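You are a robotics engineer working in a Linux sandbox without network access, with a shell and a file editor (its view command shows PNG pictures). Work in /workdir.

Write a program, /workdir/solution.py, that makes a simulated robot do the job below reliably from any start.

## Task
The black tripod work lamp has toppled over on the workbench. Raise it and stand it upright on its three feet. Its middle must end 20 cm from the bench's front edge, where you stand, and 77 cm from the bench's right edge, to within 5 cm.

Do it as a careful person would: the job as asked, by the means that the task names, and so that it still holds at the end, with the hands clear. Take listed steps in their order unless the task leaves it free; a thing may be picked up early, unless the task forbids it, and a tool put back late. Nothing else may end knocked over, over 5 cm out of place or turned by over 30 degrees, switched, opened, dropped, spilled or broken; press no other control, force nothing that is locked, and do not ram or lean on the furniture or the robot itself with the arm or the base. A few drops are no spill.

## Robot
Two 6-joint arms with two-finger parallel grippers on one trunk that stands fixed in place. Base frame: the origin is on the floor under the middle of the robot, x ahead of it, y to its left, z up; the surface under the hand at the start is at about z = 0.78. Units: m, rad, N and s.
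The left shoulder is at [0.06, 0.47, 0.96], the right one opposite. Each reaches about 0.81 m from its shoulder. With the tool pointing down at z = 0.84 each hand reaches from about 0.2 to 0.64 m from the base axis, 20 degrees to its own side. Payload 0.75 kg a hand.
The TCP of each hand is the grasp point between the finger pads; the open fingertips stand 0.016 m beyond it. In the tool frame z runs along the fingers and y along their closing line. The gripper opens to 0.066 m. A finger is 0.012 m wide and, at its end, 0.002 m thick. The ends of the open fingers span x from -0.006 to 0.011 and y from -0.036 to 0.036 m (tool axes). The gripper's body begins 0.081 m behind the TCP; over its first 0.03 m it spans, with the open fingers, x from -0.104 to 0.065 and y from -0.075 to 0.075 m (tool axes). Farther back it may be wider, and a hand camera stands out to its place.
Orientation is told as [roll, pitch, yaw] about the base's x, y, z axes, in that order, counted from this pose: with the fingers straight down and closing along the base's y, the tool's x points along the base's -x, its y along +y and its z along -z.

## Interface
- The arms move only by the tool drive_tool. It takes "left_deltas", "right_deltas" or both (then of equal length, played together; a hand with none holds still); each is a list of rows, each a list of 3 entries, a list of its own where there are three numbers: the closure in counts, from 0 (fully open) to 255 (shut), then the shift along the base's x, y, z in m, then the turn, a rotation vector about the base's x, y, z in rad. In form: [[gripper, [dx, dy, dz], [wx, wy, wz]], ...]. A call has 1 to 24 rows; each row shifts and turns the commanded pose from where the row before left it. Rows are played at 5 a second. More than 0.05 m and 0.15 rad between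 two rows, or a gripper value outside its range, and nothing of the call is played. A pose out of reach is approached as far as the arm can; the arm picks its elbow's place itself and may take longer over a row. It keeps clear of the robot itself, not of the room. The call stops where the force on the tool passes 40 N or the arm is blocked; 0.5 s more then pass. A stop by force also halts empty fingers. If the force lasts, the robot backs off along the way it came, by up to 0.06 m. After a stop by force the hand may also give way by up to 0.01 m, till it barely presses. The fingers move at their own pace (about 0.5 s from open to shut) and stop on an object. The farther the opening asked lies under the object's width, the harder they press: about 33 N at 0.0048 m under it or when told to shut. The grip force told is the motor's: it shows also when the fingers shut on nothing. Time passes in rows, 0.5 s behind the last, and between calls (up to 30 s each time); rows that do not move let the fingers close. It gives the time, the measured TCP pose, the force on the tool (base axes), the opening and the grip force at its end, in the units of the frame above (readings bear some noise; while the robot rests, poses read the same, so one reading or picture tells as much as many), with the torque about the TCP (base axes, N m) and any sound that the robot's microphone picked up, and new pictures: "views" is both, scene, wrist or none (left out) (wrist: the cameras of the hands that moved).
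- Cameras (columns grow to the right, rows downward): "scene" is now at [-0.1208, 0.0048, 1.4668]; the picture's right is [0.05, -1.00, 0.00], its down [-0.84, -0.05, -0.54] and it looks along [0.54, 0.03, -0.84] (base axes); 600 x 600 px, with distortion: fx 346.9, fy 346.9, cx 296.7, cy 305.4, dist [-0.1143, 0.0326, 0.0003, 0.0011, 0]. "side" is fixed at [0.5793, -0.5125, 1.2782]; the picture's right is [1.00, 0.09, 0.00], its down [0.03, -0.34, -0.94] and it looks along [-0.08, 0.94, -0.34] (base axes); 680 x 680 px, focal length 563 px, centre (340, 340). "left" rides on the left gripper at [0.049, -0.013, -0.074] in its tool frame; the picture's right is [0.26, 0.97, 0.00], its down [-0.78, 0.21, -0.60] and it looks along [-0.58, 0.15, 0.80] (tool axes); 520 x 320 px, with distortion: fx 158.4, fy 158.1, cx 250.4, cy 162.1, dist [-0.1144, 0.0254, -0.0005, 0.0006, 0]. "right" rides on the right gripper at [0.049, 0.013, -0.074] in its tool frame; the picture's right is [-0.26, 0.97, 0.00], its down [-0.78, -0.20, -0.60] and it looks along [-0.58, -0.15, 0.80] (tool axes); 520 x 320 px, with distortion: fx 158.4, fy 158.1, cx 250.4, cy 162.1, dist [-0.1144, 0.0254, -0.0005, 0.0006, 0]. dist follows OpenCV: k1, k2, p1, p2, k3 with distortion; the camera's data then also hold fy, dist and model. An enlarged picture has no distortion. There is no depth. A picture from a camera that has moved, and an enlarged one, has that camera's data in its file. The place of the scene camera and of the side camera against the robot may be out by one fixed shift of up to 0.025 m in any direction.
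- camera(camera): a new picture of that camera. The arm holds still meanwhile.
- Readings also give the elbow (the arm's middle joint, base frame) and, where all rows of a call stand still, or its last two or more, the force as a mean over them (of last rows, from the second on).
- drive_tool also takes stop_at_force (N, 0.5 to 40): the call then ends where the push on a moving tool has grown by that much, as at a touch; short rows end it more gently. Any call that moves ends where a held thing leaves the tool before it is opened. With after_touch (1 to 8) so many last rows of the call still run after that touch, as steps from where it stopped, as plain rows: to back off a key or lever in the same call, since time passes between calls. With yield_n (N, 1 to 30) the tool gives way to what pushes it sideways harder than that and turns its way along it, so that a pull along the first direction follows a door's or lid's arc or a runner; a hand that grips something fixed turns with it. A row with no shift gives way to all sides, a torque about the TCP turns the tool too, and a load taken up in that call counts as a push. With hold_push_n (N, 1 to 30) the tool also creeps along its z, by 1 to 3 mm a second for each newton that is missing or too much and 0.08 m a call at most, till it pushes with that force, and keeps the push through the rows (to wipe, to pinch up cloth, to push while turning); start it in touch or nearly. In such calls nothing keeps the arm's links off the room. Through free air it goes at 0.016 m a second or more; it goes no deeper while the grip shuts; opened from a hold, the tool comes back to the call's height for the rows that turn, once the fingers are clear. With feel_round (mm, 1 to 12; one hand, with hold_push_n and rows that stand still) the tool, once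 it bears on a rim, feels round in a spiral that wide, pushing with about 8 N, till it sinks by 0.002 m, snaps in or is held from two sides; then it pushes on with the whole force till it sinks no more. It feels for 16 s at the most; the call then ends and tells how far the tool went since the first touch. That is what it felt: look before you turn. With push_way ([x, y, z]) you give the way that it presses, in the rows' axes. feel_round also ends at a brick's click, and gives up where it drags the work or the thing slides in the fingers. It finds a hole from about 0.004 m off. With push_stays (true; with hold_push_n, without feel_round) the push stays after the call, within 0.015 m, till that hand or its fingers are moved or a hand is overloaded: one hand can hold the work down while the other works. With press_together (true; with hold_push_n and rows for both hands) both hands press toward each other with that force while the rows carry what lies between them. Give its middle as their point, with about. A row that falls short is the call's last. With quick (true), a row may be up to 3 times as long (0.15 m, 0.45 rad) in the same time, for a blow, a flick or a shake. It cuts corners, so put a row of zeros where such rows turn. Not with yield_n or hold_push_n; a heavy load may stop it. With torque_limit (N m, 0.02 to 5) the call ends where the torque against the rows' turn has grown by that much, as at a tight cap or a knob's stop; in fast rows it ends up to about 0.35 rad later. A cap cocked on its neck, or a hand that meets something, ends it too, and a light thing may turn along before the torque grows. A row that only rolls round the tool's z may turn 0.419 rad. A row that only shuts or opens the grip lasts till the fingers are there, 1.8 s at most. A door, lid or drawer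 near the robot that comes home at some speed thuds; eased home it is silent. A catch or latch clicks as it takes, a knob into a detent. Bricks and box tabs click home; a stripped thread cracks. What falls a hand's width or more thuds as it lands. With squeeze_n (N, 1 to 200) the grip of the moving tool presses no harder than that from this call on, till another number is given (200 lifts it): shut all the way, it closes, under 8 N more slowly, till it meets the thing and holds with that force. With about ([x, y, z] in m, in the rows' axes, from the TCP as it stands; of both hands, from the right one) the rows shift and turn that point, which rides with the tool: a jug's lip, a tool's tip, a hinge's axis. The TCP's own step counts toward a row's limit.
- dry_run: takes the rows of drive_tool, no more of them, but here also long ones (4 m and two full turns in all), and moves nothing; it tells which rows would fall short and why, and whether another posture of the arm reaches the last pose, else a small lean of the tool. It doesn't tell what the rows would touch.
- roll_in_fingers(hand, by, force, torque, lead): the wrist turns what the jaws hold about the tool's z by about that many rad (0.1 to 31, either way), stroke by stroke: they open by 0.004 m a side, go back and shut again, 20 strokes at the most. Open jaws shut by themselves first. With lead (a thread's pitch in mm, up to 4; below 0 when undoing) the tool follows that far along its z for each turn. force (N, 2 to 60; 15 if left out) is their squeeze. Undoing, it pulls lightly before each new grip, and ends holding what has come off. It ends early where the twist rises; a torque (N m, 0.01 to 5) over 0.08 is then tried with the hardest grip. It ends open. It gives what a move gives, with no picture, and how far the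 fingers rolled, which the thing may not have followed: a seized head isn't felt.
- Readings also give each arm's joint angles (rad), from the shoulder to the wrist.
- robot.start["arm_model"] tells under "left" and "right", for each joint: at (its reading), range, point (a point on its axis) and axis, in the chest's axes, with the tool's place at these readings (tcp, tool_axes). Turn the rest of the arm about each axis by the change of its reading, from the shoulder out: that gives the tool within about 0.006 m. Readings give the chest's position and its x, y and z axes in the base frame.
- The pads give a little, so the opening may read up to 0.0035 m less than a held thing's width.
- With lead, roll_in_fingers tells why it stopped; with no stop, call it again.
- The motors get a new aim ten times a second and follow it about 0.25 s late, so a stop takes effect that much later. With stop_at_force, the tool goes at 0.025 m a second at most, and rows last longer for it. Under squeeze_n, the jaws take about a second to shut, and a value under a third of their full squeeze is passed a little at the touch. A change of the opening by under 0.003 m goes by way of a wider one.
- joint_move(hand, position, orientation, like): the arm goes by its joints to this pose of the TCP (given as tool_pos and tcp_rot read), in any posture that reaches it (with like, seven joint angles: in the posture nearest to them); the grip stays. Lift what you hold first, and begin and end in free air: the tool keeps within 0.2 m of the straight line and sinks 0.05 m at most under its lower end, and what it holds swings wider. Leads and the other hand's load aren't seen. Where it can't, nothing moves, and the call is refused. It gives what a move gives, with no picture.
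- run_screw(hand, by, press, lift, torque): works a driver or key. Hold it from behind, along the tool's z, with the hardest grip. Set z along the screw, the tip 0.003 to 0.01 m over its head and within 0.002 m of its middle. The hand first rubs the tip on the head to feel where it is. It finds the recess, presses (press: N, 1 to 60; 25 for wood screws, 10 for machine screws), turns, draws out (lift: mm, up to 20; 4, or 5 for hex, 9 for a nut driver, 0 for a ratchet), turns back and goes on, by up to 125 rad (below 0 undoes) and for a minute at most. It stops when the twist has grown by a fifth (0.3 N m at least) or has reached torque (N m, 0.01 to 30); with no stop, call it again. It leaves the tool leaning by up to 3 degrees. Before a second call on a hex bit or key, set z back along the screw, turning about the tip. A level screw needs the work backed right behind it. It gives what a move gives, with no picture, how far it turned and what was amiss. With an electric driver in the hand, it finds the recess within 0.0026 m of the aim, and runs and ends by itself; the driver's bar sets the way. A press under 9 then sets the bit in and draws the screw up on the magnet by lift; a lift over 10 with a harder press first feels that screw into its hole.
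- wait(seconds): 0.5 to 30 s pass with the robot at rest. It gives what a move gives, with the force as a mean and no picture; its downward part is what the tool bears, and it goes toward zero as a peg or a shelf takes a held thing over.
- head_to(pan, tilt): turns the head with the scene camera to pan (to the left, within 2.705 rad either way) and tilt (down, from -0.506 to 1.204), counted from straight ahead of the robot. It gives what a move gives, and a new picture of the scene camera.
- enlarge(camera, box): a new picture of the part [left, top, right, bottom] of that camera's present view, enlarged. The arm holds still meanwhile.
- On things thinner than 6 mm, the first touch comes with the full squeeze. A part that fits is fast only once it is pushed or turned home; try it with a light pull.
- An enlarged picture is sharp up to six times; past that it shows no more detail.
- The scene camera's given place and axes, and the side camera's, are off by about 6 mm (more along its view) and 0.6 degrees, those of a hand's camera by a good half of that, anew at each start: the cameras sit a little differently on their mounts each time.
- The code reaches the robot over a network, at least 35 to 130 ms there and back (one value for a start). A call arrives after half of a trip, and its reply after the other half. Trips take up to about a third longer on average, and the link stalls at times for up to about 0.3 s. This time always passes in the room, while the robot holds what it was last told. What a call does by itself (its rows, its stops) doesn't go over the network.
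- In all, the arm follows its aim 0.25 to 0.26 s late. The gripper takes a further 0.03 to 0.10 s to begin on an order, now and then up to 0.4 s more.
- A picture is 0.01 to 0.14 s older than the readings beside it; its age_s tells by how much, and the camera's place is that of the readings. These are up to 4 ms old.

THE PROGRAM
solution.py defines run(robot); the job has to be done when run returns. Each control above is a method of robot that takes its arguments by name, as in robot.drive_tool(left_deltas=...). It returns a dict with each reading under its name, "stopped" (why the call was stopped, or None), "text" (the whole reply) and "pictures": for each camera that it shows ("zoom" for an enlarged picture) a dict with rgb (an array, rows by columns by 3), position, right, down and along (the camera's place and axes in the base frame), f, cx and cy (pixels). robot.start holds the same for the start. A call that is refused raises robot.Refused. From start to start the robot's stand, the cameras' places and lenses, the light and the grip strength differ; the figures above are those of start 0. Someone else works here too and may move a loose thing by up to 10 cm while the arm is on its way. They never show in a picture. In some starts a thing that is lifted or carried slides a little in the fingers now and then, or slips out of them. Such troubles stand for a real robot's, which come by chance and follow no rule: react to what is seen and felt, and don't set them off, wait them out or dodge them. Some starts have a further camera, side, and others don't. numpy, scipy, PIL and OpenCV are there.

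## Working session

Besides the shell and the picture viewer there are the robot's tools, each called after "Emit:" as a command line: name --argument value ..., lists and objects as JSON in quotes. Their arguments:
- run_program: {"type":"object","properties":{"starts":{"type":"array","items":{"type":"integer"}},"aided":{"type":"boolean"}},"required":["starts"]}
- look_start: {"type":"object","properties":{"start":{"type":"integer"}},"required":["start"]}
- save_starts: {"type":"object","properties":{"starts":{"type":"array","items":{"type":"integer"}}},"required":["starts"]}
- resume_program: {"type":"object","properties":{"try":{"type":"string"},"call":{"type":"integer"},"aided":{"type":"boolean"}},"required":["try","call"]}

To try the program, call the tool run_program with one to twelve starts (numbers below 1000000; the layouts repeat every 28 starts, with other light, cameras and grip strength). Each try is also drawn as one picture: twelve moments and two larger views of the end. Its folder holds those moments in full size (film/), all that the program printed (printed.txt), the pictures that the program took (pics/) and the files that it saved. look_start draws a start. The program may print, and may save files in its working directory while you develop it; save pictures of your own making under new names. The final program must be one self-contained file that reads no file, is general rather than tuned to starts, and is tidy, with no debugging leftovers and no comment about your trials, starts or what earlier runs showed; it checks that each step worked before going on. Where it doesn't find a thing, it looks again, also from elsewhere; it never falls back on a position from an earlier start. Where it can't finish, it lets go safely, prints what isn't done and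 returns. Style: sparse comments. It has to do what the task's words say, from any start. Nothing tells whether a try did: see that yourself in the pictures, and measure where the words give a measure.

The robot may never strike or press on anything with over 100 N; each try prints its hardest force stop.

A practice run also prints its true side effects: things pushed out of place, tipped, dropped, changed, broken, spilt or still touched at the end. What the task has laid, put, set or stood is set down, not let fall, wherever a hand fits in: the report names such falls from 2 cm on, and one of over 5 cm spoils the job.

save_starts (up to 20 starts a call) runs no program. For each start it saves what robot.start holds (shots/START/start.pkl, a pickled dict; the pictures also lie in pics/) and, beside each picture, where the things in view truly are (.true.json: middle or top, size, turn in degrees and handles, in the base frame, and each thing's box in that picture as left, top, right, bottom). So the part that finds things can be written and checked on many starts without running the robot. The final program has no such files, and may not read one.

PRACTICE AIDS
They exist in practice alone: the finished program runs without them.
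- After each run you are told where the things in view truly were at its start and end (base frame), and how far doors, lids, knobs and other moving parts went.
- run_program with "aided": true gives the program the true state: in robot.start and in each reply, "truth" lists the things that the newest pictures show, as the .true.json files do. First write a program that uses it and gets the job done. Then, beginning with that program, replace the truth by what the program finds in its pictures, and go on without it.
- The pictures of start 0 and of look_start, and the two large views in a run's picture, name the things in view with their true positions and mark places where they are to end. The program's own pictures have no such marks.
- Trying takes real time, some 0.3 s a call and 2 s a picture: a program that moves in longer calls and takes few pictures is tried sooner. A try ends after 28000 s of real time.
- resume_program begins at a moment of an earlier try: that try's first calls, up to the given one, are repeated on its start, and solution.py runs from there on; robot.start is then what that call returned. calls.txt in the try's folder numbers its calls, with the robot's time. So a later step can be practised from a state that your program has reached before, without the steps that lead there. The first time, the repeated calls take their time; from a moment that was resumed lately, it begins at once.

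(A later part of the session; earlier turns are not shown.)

Emit:
run_program --starts '[52,53,54,55,56,57,58,59,60,61,62,63]' --aided false

```text
start 52: the program ran to its end; ended at 102 s after 51 calls; force stops 0; side effects: none; picture: runs/023_start52/film.png
truly, at the start (base frame, m): tripod work lamp middle [0.575, 0.194, 0.856], turned 1.0 degrees; bench front edge top [0.38, 0.2, 0.78], turned -90.0 degrees; box of nitrile gloves middle [0.38, -0.28, 0.813], turned -90.0 degrees; brown cordless drill middle [0.636, -0.186, 0.916], turned 25.0 degrees; yellow direction slider middle [0.659, -0.176, 0.951], slid to 0.0 (shut -0.005, open 0.005); drill trigger middle [0.673, -0.17, 0.934], slid to -0.0 (shut 0.0, open 0.008); drill clutch ring middle [0.702, -0.156, 0.978], turned to 60.0 degrees (shut 0.0, open 120.0)
truly, at the end (base frame, m): tripod work lamp middle [0.452, 0.106, 0.943], turned -115.0 degrees; bench front edge top [0.38, 0.2, 0.78], turned -90.0 degrees; yellow lamp switch middle [0.427, 0.131, 1.182], turned to -12.0 degrees (shut -12.0, open 12.0); work lamp head middle [0.428, 0.131, 1.145], turned to 0.2 degrees (shut 0.0, open 50.0); box of nitrile gloves middle [0.38, -0.28, 0.813], turned -90.0 degrees
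truly, parts that move: yellow direction slider slides from -5 (shut) to 5 (open) mm: 0 at the start, 0 to 0 on the way, 0 at the end; drill trigger slides from 0 (shut) to 8 (open) mm: -0 at the start, -0 to -0 on the way, -0 at the end; drill clutch ring turns from 0 (shut) to 120 (open) degrees: 60 at the start, 60 to 60 on the way, 60 at the end; work lamp head turns from 0 (shut) to 50 (open) degrees: -0 at the start, -0 to 0.2 on the way, 0.2 at the end; worn bristle barrel turns from 0 (shut) to 360 (open) degrees: -0 at the start, -0 to -0 on the way, -0 at the end; white height cam turns from 0 (shut) to 180 (open) degrees: 0 at the start, 0 to 0 on the way, 0 at the end; drill chuck turns from 0 (shut) to 360 (open) degrees: 0 at the start, 0 to 0 on the way, 0 at the end; yellow lamp switch turns from -12 (shut) to 12 (open) degrees: -12 at the start, -12 to -12 on the way, -12 at the end
Done: the lamp stands 0.2 cm from its place.

start 53: the program ran to its end; ended at 123 s after 61 calls; force stops 0; side effects: none; picture: runs/023_start53/film.png
truly, at the start (base frame, m): tripod work lamp middle [0.575, 0.194, 0.856], turned 1.0 degrees; bench front edge top [0.38, 0.2, 0.78], turned -90.0 degrees; work lamp head middle [0.602, 0.396, 0.83], turned to -0.0 degrees (shut 0.0, open 50.0); yellow lamp switch middle [0.612, 0.431, 0.825], turned to -12.0 degrees (shut -12.0, open 12.0); box of nitrile gloves middle [0.38, -0.28, 0.813], turned -90.0 degrees; brown cordless drill middle [0.636, -0.186, 0.916], turned 25.0 degrees; new belt middle [0.575, 0.6, 0.786]; yellow direction slider middle [0.659, -0.176, 0.951], slid to 0.0 (shut -0.005, open 0.005); drill trigger middle [0.673, -0.17, 0.934], slid to -0.0 (shut 0.0, open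 0.008); worn bristle barrel middle [0.786, 0.341, 0.82], turned to -0.0 degrees (shut 0.0, open 360.0); drill clutch ring middle [0.702, -0.156, 0.978], turned to 60.0 degrees (shut 0.0, open 120.0); black sole plate middle [0.862, 0.35, 0.861], turned -90.0 degrees
truly, at the end (base frame, m): tripod work lamp middle [0.449, 0.114, 0.943], turned -115.0 degrees; bench front edge top [0.38, 0.2, 0.78], turned -90.0 degrees; yellow lamp switch middle [0.425, 0.139, 1.182], turned to -12.0 degrees (shut -12.0, open 12.0); work lamp head middle [0.425, 0.139, 1.145], turned to 0.3 degrees (shut 0.0, open 50.0); box of nitrile gloves middle [0.38, -0.28, 0.813], turned -90.0 degrees
truly, parts that move: work lamp head turns from 0 (shut) to 50 (open) degrees: -0 at the start, -0 to 0.3 on the way, 0.3 at the end; yellow lamp switch turns from -12 (shut) to 12 (open) degrees: -12 at the start, -12 to -12 on the way, -12 at the end; yellow direction slider slides from -5 (shut) to 5 (open) mm: 0 at the start, 0 to 0 on the way, 0 at the end; drill trigger slides from 0 (shut) to 8 (open) mm: -0 at the start, -0 to -0 on the way, -0 at the end; worn bristle barrel turns from 0 (shut) to 360 (open) degrees: -0 at the start, -0 to -0 on the way, -0 at the end; drill clutch ring turns from 0 (shut) to 120 (open) degrees: 60 at the start, 60 to 60 on the way, 60 at the end; white height cam turns from 0 (shut) to 180 (open) degrees: 0 at the start, 0 to 0 on the way, 0 at the end; drill chuck turns from 0 (shut) to 360 (open) degrees: 0 at the start, 0 to 0 on the way, 0 at the end
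Trying again: the hand's camera does not show the lamp where it was.
Done: the lamp stands 0.3 cm from its place.

start 54: the program ran to its end; ended at 94 s after 49 calls; force stops 0; side effects: none; picture: runs/023_start54/film.png
truly, at the start (base frame, m): tripod work lamp middle [0.575, 0.194, 0.856], turned 1.0 degrees; bench front edge top [0.38, 0.2, 0.78], turned -90.0 degrees; box of nitrile gloves middle [0.38, -0.28, 0.813], turned -90.0 degrees; work lamp head middle [0.601, 0.396, 0.83], turned to -0.0 degrees (shut 0.0, open 50.0); brown cordless drill middle [0.636, -0.186, 0.916], turned 25.0 degrees; yellow direction slider middle [0.659, -0.176, 0.951], slid to 0.0 (shut -0.005, open 0.005); drill trigger middle [0.673, -0.169, 0.934], slid to -0.0 (shut 0.0, open 0.008); drill clutch ring middle [0.702, -0.156, 0.978], turned to 60.0 degrees (shut 0.0, open 120.0)
truly, at the end (base frame, m): tripod work lamp middle [0.453, 0.116, 0.943], turned -115.0 degrees; bench front edge top [0.38, 0.2, 0.78], turned -90.0 degrees; yellow lamp switch middle [0.428, 0.141, 1.182], turned to -12.0 degrees (shut -12.0, open 12.0); work lamp head middle [0.429, 0.141, 1.145], turned to 0.3 degrees (shut 0.0, open 50.0); box of nitrile gloves middle [0.38, -0.28, 0.813], turned -90.0 degrees
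truly, parts that move: work lamp head turns from 0 (shut) to 50 (open) degrees: -0 at the start, -0 to 0.3 on the way, 0.3 at the end; yellow direction slider slides from -5 (shut) to 5 (open) mm: 0 at the start, 0 to 0 on the way, 0 at the end; drill trigger slides from 0 (shut) to 8 (open) mm: -0 at the start, -0 to -0 on the way, -0 at the end; drill clutch ring turns from 0 (shut) to 120 (open) degrees: 60 at the start, 60 to 60 on the way, 60 at the end; worn bristle barrel turns from 0 (shut) to 360 (open) degrees: -0 at the start, -0 to -0 on the way, -0 at the end; white height cam turns from 0 (shut) to 180 (open) degrees: 0 at the start, 0 to 0 on the way, 0 at the end; east vacuum wheel turns from 0 (shut) to 360 (open) degrees: 0 at the start, 0 to 0 on the way, 0 at the end; drill chuck turns from 0 (shut) to 360 (open) degrees: 0 at the start, 0 to 0 on the way, 0 at the end
Done: the lamp stands 0.2 cm from its place.

start 55: the program ran to its end; ended at 95 s after 51 calls; force stops 0; side effects: none; picture: runs/023_start55/film.png
truly, at the start (base frame, m): tripod work lamp middle [0.575, 0.194, 0.856], turned 1.0 degrees; bench front edge top [0.38, 0.2, 0.78], turned -90.0 degrees; box of nitrile gloves middle [0.38, -0.28, 0.813], turned -90.0 degrees; brown cordless drill middle [0.636, -0.186, 0.916], turned 25.0 degrees; yellow direction slider middle [0.659, -0.176, 0.951], slid to 0.0 (shut -0.005, open 0.005); drill trigger middle [0.673, -0.17, 0.934], slid to -0.0 (shut 0.0, open 0.008); drill clutch ring middle [0.702, -0.156, 0.978], turned to 60.0 degrees (shut 0.0, open 120.0)
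truly, at the end (base frame, m): tripod work lamp middle [0.448, 0.114, 0.943], turned -116.0 degrees; bench front edge top [0.38, 0.2, 0.78], turned -90.0 degrees; yellow lamp switch middle [0.424, 0.139, 1.182], turned to -12.0 degrees (shut -12.0, open 12.0); work lamp head middle [0.425, 0.139, 1.145], turned to 0.2 degrees (shut 0.0, open 50.0); box of nitrile gloves middle [0.38, -0.28, 0.813], turned -90.0 degrees
truly, parts that move: yellow direction slider slides from -5 (shut) to 5 (open) mm: 0 at the start, 0 to 0 on the way, 0 at the end; drill trigger slides from 0 (shut) to 8 (open) mm: -0 at the start, -0 to -0 on the way, -0 at the end; drill clutch ring turns from 0 (shut) to 120 (open) degrees: 60 at the start, 60 to 60 on the way, 60 at the end; work lamp head turns from 0 (shut) to 50 (open) degrees: -0 at the start, -0 to 0.2 on the way, 0.2 at the end; yellow lamp switch turns from -12 (shut) to 12 (open) degrees: -12 at the start, -12 to -12 on the way, -12 at the end; worn bristle barrel turns from 0 (shut) to 360 (open) degrees: -0 at the start, -0 to -0 on the way, -0 at the end; white height cam turns from 0 (shut) to 180 (open) degrees: 0 at the start, 0 to 0 on the way, 0 at the end; drill chuck turns from 0 (shut) to 360 (open) degrees: 0 at the start, 0 to 0 on the way, 0 at the end
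Done: the lamp stands 0.2 cm from its place.

start 56: the program ran to its end; ended at 90 s after 47 calls; force stops 0; side effects: none; picture: runs/023_start56/film.png
truly, at the start (base frame, m): tripod work lamp middle [0.575, 0.244, 0.856], turned 1.0 degrees; bench front edge top [0.38, 0.25, 0.78], turned -90.0 degrees; box of nitrile gloves middle [0.38, -0.23, 0.813], turned -90.0 degrees; work lamp head middle [0.602, 0.446, 0.83], turned to -0.0 degrees (shut 0.0, open 50.0); brown cordless drill middle [0.636, -0.136, 0.916], turned 25.0 degrees; yellow direction slider middle [0.659, -0.126, 0.951], slid to 0.0 (shut -0.005, open 0.005); yellow lamp switch middle [0.612, 0.481, 0.825], turned to -12.0 degrees (shut -12.0, open 12.0); drill trigger middle [0.673, -0.12, 0.934], slid to -0.0 (shut 0.0, open 0.008); drill clutch ring middle [0.702, -0.106, 0.978], turned to 60.0 degrees (shut 0.0, open 120.0)
truly, at the end (base frame, m): tripod work lamp middle [0.453, 0.164, 0.943], turned -95.0 degrees; bench front edge top [0.38, 0.25, 0.78], turned -90.0 degrees; work lamp head middle [0.422, 0.179, 1.145], turned to 0.2 degrees (shut 0.0, open 50.0); yellow lamp switch middle [0.421, 0.179, 1.182], turned to -12.0 degrees (shut -12.0, open 12.0)
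truly, parts that move: work lamp head turns from 0 (shut) to 50 (open) degrees: -0 at the start, -0 to 0.3 on the way, 0.2 at the end; yellow direction slider slides from -5 (shut) to 5 (open) mm: 0 at the start, 0 to 0 on the way, 0 at the end; yellow lamp switch turns from -12 (shut) to 12 (open) degrees: -12 at the start, -12 to -12 on the way, -12 at the end; drill trigger slides from 0 (shut) to 8 (open) mm: -0 at the start, -0 to -0 on the way, -0 at the end; drill clutch ring turns from 0 (shut) to 120 (open) degrees: 60 at the start, 60 to 60 on the way, 60 at the end; worn bristle barrel turns from 0 (shut) to 360 (open) degrees: -0 at the start, -0 to -0 on the way, -0 at the end; white height cam turns from 0 (shut) to 180 (open) degrees: 0 at the start, 0 to 0 on the way, 0 at the end; east vacuum wheel turns from 0 (shut) to 360 (open) degrees: 0 at the start, 0 to 0 on the way, 0 at the end
Done: the lamp stands 0.1 cm from its place.

start 57: the program ran to its end; ended at 90 s after 50 calls; force stops 0; side effects: none; picture: runs/023_start57/film.png
truly, at the start (base frame, m): tripod work lamp middle [0.525, 0.194, 0.856], turned 1.0 degrees; bench front edge top [0.33, 0.2, 0.78], turned -90.0 degrees; work lamp head middle [0.552, 0.396, 0.83], turned to -0.0 degrees (shut 0.0, open 50.0); box of nitrile gloves middle [0.33, -0.28, 0.813], turned -90.0 degrees; brown cordless drill middle [0.586, -0.186, 0.916], turned 25.0 degrees; new belt middle [0.525, 0.6, 0.786]; worn bristle barrel middle [0.736, 0.341, 0.82], turned to -0.0 degrees (shut 0.0, open 360.0); drill trigger middle [0.623, -0.17, 0.934], slid to -0.0 (shut 0.0, open 0.008); black sole plate middle [0.812, 0.35, 0.861], turned -90.0 degrees; drill clutch ring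 middle [0.652, -0.156, 0.978], turned to 60.0 degrees (shut 0.0, open 120.0); drill chuck middle [0.681, -0.142, 0.978], turned to 0.0 degrees (shut 0.0, open 360.0); brown-band battery middle [0.605, -0.178, 0.811], turned 25.0 degrees; white height cam middle [0.814, 0.352, 0.822], turned to 0.0 degrees (shut 0.0, open 180.0); stretched belt middle [0.817, 0.459, 0.833]
truly, at the end (base frame, m): tripod work lamp middle [0.393, 0.113, 0.943], turned -115.0 degrees; bench front edge top [0.33, 0.2, 0.78], turned -90.0 degrees; yellow lamp switch middle [0.369, 0.138, 1.182], turned to -12.0 degrees (shut -12.0, open 12.0); work lamp head middle [0.369, 0.138, 1.145], turned to 0.2 degrees (shut 0.0, open 50.0); box of nitrile gloves middle [0.33, -0.28, 0.813], turned -90.0 degrees; new belt middle [0.525, 0.6, 0.786]
truly, parts that move: work lamp head turns from 0 (shut) to 50 (open) degrees: -0 at the start, -0 to 0.2 on the way, 0.2 at the end; worn bristle barrel turns from 0 (shut) to 360 (open) degrees: -0 at the start, -0 to -0 on the way, -0 at the end; drill trigger slides from 0 (shut) to 8 (open) mm: -0 at the start, -0 to -0 on the way, -0 at the end; drill clutch ring turns from 0 (shut) to 120 (open) degrees: 60 at the start, 60 to 60 on the way, 60 at the end; drill chuck turns from 0 (shut) to 360 (open) degrees: 0 at the start, 0 to 0 on the way, 0 at the end; white height cam turns from 0 (shut) to 180 (open) degrees: 0 at the start, 0 to 0 on the way, 0 at the end; east vacuum wheel turns from 0 (shut) to 360 (open) degrees: 0 at the start, 0 to 0 on the way, 0 at the end; yellow lamp switch turns from -12 (shut) to 12 (open) degrees: -12 at the start, -12 to -12 on the way, -12 at the end
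Done: the lamp stands 0.3 cm from its place.

start 58: the program ran to its end; ended at 92 s after 51 calls; force stops 0; side effects: none; picture: runs/023_start58/film.png
truly, at the start (base frame, m): tripod work lamp middle [0.575, 0.194, 0.856], turned 1.0 degrees; bench front edge top [0.38, 0.2, 0.78], turned -90.0 degrees; box of nitrile gloves middle [0.38, -0.28, 0.813], turned -90.0 degrees; work lamp head middle [0.602, 0.396, 0.83], turned to -0.0 degrees (shut 0.0, open 50.0); yellow lamp switch middle [0.612, 0.431, 0.825], turned to -12.0 degrees (shut -12.0, open 12.0); brown cordless drill middle [0.636, -0.186, 0.916], turned 25.0 degrees; yellow direction slider middle [0.659, -0.176, 0.951], slid to 0.0 (shut -0.005, open 0.005); drill trigger middle [0.673, -0.17, 0.934], slid to -0.0 (shut 0.0, open 0.008); drill clutch ring middle [0.702, -0.156, 0.978], turned to 60.0 degrees (shut 0.0, open 120.0)
truly, at the end (base frame, m): tripod work lamp middle [0.45, 0.108, 0.943], turned -116.0 degrees; bench front edge top [0.38, 0.2, 0.78], turned -90.0 degrees; yellow lamp switch middle [0.426, 0.133, 1.182], turned to -12.0 degrees (shut -12.0, open 12.0); work lamp head middle [0.426, 0.133, 1.145], turned to 0.7 degrees (shut 0.0, open 50.0); box of nitrile gloves middle [0.38, -0.28, 0.813], turned -90.0 degrees
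truly, parts that move: work lamp head turns from 0 (shut) to 50 (open) degrees: -0 at the start, -0 to 0.7 on the way, 0.7 at the end; yellow lamp switch turns from -12 (shut) to 12 (open) degrees: -12 at the start, -12 to -12 on the way, -12 at the end; yellow direction slider slides from -5 (shut) to 5 (open) mm: 0 at the start, 0 to 0 on the way, 0 at the end; drill trigger slides from 0 (shut) to 8 (open) mm: -0 at the start, -0 to -0 on the way, -0 at the end; drill clutch ring turns from 0 (shut) to 120 (open) degrees: 60 at the start, 60 to 60 on the way, 60 at the end; worn bristle barrel turns from 0 (shut) to 360 (open) degrees: -0 at the start, -0 to -0 on the way, -0 at the end; white height cam turns from 0 (shut) to 180 (open) degrees: 0 at the start, 0 to 0 on the way, 0 at the end; drill chuck turns from 0 (shut) to 360 (open) degrees: 0 at the start, 0 to 0 on the way, 0 at the end
Done: the lamp stands 0.1 cm from its place.

start 59: the program ran to its end; ended at 102 s after 57 calls; force stops 0; side effects: none; picture: runs/023_start59/film.png
truly, at the start (base frame, m): tripod work lamp middle [0.575, 0.244, 0.856], turned 1.0 degrees; bench front edge top [0.38, 0.25, 0.78], turned -90.0 degrees; box of nitrile gloves middle [0.38, -0.23, 0.813], turned -90.0 degrees; brown cordless drill middle [0.636, -0.136, 0.916], turned 25.0 degrees; yellow direction slider middle [0.659, -0.126, 0.951], slid to 0.0 (shut -0.005, open 0.005); drill trigger middle [0.673, -0.119, 0.934], slid to -0.0 (shut 0.0, open 0.008); drill clutch ring middle [0.702, -0.106, 0.978], turned to 60.0 degrees (shut 0.0, open 120.0)
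truly, at the end (base frame, m): tripod work lamp middle [0.453, 0.167, 0.943], turned -94.0 degrees; bench front edge top [0.38, 0.25, 0.78], turned -90.0 degrees; yellow lamp switch middle [0.421, 0.181, 1.182], turned to -12.0 degrees (shut -12.0, open 12.0); work lamp head middle [0.422, 0.181, 1.145], turned to 0.3 degrees (shut 0.0, open 50.0)
truly, parts that move: yellow direction slider slides from -5 (shut) to 5 (open) mm: 0 at the start, 0 to 0 on the way, 0 at the end; drill trigger slides from 0 (shut) to 8 (open) mm: -0 at the start, -0 to -0 on the way, -0 at the end; drill clutch ring turns from 0 (shut) to 120 (open) degrees: 60 at the start, 60 to 60 on the way, 60 at the end; work lamp head turns from 0 (shut) to 50 (open) degrees: -0 at the start, -0 to 0.3 on the way, 0.3 at the end; yellow lamp switch turns from -12 (shut) to 12 (open) degrees: -12 at the start, -12 to -12 on the way, -12 at the end; worn bristle barrel turns from 0 (shut) to 360 (open) degrees: -0 at the start, -0 to -0 on the way, -0 at the end; white height cam turns from 0 (shut) to 180 (open) degrees: 0 at the start, 0 to 0 on the way, 0 at the end; east vacuum wheel turns from 0 (shut) to 360 (open) degrees: 0 at the start, 0 to 0 on the way, 0 at the end
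Done: the lamp stands 0.3 cm from its place.

start 60: the program ran to its end; ended at 89 s after 49 calls; force stops 0; side effects: none; picture: runs/023_start60/film.png
truly, at the start (base frame, m): tripod work lamp middle [0.525, 0.194, 0.856], turned 1.0 degrees; bench front edge top [0.33, 0.2, 0.78], turned -90.0 degrees; box of nitrile gloves middle [0.33, -0.28, 0.813], turned -90.0 degrees; brown cordless drill middle [0.586, -0.186, 0.916], turned 25.0 degrees; yellow direction slider middle [0.609, -0.176, 0.951], slid to 0.0 (shut -0.005, open 0.005); drill trigger middle [0.623, -0.169, 0.934], slid to -0.0 (shut 0.0, open 0.008); work lamp head middle [0.551, 0.396, 0.83], turned to -0.0 degrees (shut 0.0, open 50.0); drill clutch ring middle [0.652, -0.156, 0.978], turned to 60.0 degrees (shut 0.0, open 120.0); drill chuck middle [0.681, -0.142, 0.978], turned to 0.0 degrees (shut 0.0, open 360.0); brown-band battery middle [0.605, -0.177, 0.811], turned 25.0 degrees
truly, at the end (base frame, m): tripod work lamp middle [0.392, 0.118, 0.943], turned -115.0 degrees; bench front edge top [0.33, 0.2, 0.78], turned -90.0 degrees; yellow lamp switch middle [0.368, 0.143, 1.182], turned to -12.0 degrees (shut -12.0, open 12.0); work lamp head middle [0.368, 0.143, 1.145], turned to 0.2 degrees (shut 0.0, open 50.0); box of nitrile gloves middle [0.33, -0.28, 0.813], turned -90.0 degrees; new belt middle [0.525, 0.6, 0.786]
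truly, parts that move: yellow direction slider slides from -5 (shut) to 5 (open) mm: 0 at the start, 0 to 0 on the way, 0 at the end; drill trigger slides from 0 (shut) to 8 (open) mm: -0 at the start, -0 to -0 on the way, -0 at the end; work lamp head turns from 0 (shut) to 50 (open) degrees: -0 at the start, -0 to 0.2 on the way, 0.2 at the end; drill clutch ring turns from 0 (shut) to 120 (open) degrees: 60 at the start, 60 to 60 on the way, 60 at the end; drill chuck turns from 0 (shut) to 360 (open) degrees: 0 at the start, 0 to 0 on the way, 0 at the end; worn bristle barrel turns from 0 (shut) to 360 (open) degrees: -0 at the start, -0 to -0 on the way, -0 at the end; white height cam turns from 0 (shut) to 180 (open) degrees: 0 at the start, 0 to 0 on the way, 0 at the end; east vacuum wheel turns from 0 (shut) to 360 (open) degrees: 0 at the start, 0 to 0 on the way, 0 at the end
Done: the lamp stands 0.2 cm from its place.

start 61: the program ran to its end; ended at 86 s after 49 calls; force stops 0; side effects: none; picture: runs/023_start61/film.png
truly, at the start (base frame, m): tripod work lamp middle [0.575, 0.194, 0.856], turned 1.0 degrees; bench front edge top [0.38, 0.2, 0.78], turned -90.0 degrees; work lamp head middle [0.602, 0.396, 0.83], turned to -0.0 degrees (shut 0.0, open 50.0); box of nitrile gloves middle [0.38, -0.28, 0.813], turned -90.0 degrees; brown cordless drill middle [0.636, -0.186, 0.916], turned 25.0 degrees; yellow direction slider middle [0.659, -0.176, 0.951], slid to 0.0 (shut -0.005, open 0.005); new belt middle [0.575, 0.6, 0.786]; drill trigger middle [0.673, -0.17, 0.934], slid to -0.0 (shut 0.0, open 0.008); drill clutch ring middle [0.702, -0.156, 0.978], turned to 60.0 degrees (shut 0.0, open 120.0); worn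 bristle barrel middle [0.786, 0.341, 0.82], turned to -0.0 degrees (shut 0.0, open 360.0); worn brush roll middle [0.786, 0.35, 0.82], turned -90.0 degrees
truly, at the end (base frame, m): tripod work lamp middle [0.455, 0.122, 0.943], turned -105.0 degrees; bench front edge top [0.38, 0.2, 0.78], turned -90.0 degrees; yellow lamp switch middle [0.426, 0.142, 1.182], turned to -12.0 degrees (shut -12.0, open 12.0); work lamp head middle [0.427, 0.142, 1.145], turned to 0.2 degrees (shut 0.0, open 50.0); box of nitrile gloves middle [0.38, -0.28, 0.813], turned -90.0 degrees
truly, parts that move: work lamp head turns from 0 (shut) to 50 (open) degrees: -0 at the start, -0 to 0.2 on the way, 0.2 at the end; yellow direction slider slides from -5 (shut) to 5 (open) mm: 0 at the start, 0 to 0 on the way, 0 at the end; drill trigger slides from 0 (shut) to 8 (open) mm: -0 at the start, -0 to -0 on the way, -0 at the end; drill clutch ring turns from 0 (shut) to 120 (open) degrees: 60 at the start, 60 to 60 on the way, 60 at the end; worn bristle barrel turns from 0 (shut) to 360 (open) degrees: -0 at the start, -0 to -0 on the way, -0 at the end; white height cam turns from 0 (shut) to 180 (open) degrees: 0 at the start, 0 to 0 on the way, 0 at the end; east vacuum wheel turns from 0 (shut) to 360 (open) degrees: 0 at the start, 0 to 0 on the way, 0 at the end; drill chuck turns from 0 (shut) to 360 (open) degrees: 0 at the start, 0 to 0 on the way, 0 at the end
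Done: the lamp stands 0.6 cm from its place.

start 62: the program ran to its end; ended at 89 s after 49 calls; force stops 0; side effects: none; picture: runs/023_start62/film.png
truly, at the start (base frame, m): tripod work lamp middle [0.575, 0.244, 0.856], turned 1.0 degrees; bench front edge top [0.38, 0.25, 0.78], turned -90.0 degrees; box of nitrile gloves middle [0.38, -0.23, 0.813], turned -90.0 degrees; brown cordless drill middle [0.636, -0.136, 0.916], turned 25.0 degrees; work lamp head middle [0.602, 0.446, 0.83], turned to -0.0 degrees (shut 0.0, open 50.0); drill clutch ring middle [0.702, -0.106, 0.978], turned to 60.0 degrees (shut 0.0, open 120.0)
truly, at the end (base frame, m): tripod work lamp middle [0.453, 0.164, 0.943], turned -95.0 degrees; bench front edge top [0.38, 0.25, 0.78], turned -90.0 degrees; yellow lamp switch middle [0.422, 0.178, 1.182], turned to -12.0 degrees (shut -12.0, open 12.0); work lamp head middle [0.422, 0.178, 1.145], turned to 0.2 degrees (shut 0.0, open 50.0); box of nitrile gloves middle [0.38, -0.23, 0.813], turned -90.0 degrees
truly, parts that move: work lamp head turns from 0 (shut) to 50 (open) degrees: -0 at the start, -0 to 0.2 on the way, 0.2 at the end; drill clutch ring turns from 0 (shut) to 120 (open) degrees: 60 at the start, 60 to 60 on the way, 60 at the end; worn bristle barrel turns from 0 (shut) to 360 (open) degrees: -0 at the start, -0 to -0 on the way, -0 at the end; white height cam turns from 0 (shut) to 180 (open) degrees: 0 at the start, 0 to 0 on the way, 0 at the end; east vacuum wheel turns from 0 (shut) to 360 (open) degrees: 0 at the start, 0 to 0 on the way, 0 at the end; drill trigger slides from 0 (shut) to 8 (open) mm: -0 at the start, -0 to -0 on the way, -0 at the end; drill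 chuck turns from 0 (shut) to 360 (open) degrees: 0 at the start, 0 to 0 on the way, 0 at the end; yellow lamp switch turns from -12 (shut) to 12 (open) degrees: -12 at the start, -12 to -12 on the way, -12 at the end
Done: the lamp stands 0.1 cm from its place.

start 63: the program ran to its end; ended at 94 s after 51 calls; force stops 0; side effects: none; picture: runs/023_start63/film.png
truly, at the start (base frame, m): tripod work lamp middle [0.525, 0.194, 0.856], turned 1.0 degrees; bench front edge top [0.33, 0.2, 0.78], turned -90.0 degrees; work lamp head middle [0.552, 0.396, 0.83], turned to -0.0 degrees (shut 0.0, open 50.0); box of nitrile gloves middle [0.33, -0.28, 0.813], turned -90.0 degrees; brown cordless drill middle [0.586, -0.186, 0.916], turned 25.0 degrees; drill clutch ring middle [0.652, -0.156, 0.978], turned to 60.0 degrees (shut 0.0, open 120.0); drill chuck middle [0.681, -0.142, 0.978], turned to 0.0 degrees (shut 0.0, open 360.0); brown-band battery middle [0.605, -0.178, 0.811], turned 25.0 degrees; new belt middle [0.525, 0.6, 0.786]
truly, at the end (base frame, m): tripod work lamp middle [0.391, 0.112, 0.943], turned -126.0 degrees; bench front edge top [0.33, 0.2, 0.78], turned -90.0 degrees; yellow lamp switch middle [0.371, 0.141, 1.182], turned to -12.0 degrees (shut -12.0, open 12.0); work lamp head middle [0.372, 0.141, 1.145], turned to 0.2 degrees (shut 0.0, open 50.0); box of nitrile gloves middle [0.33, -0.28, 0.813], turned -90.0 degrees; new belt middle [0.525, 0.6, 0.786]
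truly, parts that move: work lamp head turns from 0 (shut) to 50 (open) degrees: -0 at the start, -0 to 0.2 on the way, 0.2 at the end; drill clutch ring turns from 0 (shut) to 120 (open) degrees: 60 at the start, 60 to 60 on the way, 60 at the end; drill chuck turns from 0 (shut) to 360 (open) degrees: 0 at the start, 0 to 0 on the way, 0 at the end; worn bristle barrel turns from 0 (shut) to 360 (open) degrees: -0 at the start, -0 to -0 on the way, -0 at the end; white height cam turns from 0 (shut) to 180 (open) degrees: 0 at the start, 0 to 0 on the way, 0 at the end; east vacuum wheel turns from 0 (shut) to 360 (open) degrees: 0 at the start, 0 to 0 on the way, 0 at the end; drill trigger slides from 0 (shut) to 8 (open) mm: -0 at the start, -0 to -0 on the way, -0 at the end; yellow lamp switch turns from -12 (shut) to 12 (open) degrees: -12 at the start, -12 to -12 on the way, -12 at the end
Done: the lamp stands 0.1 cm from its place.
```

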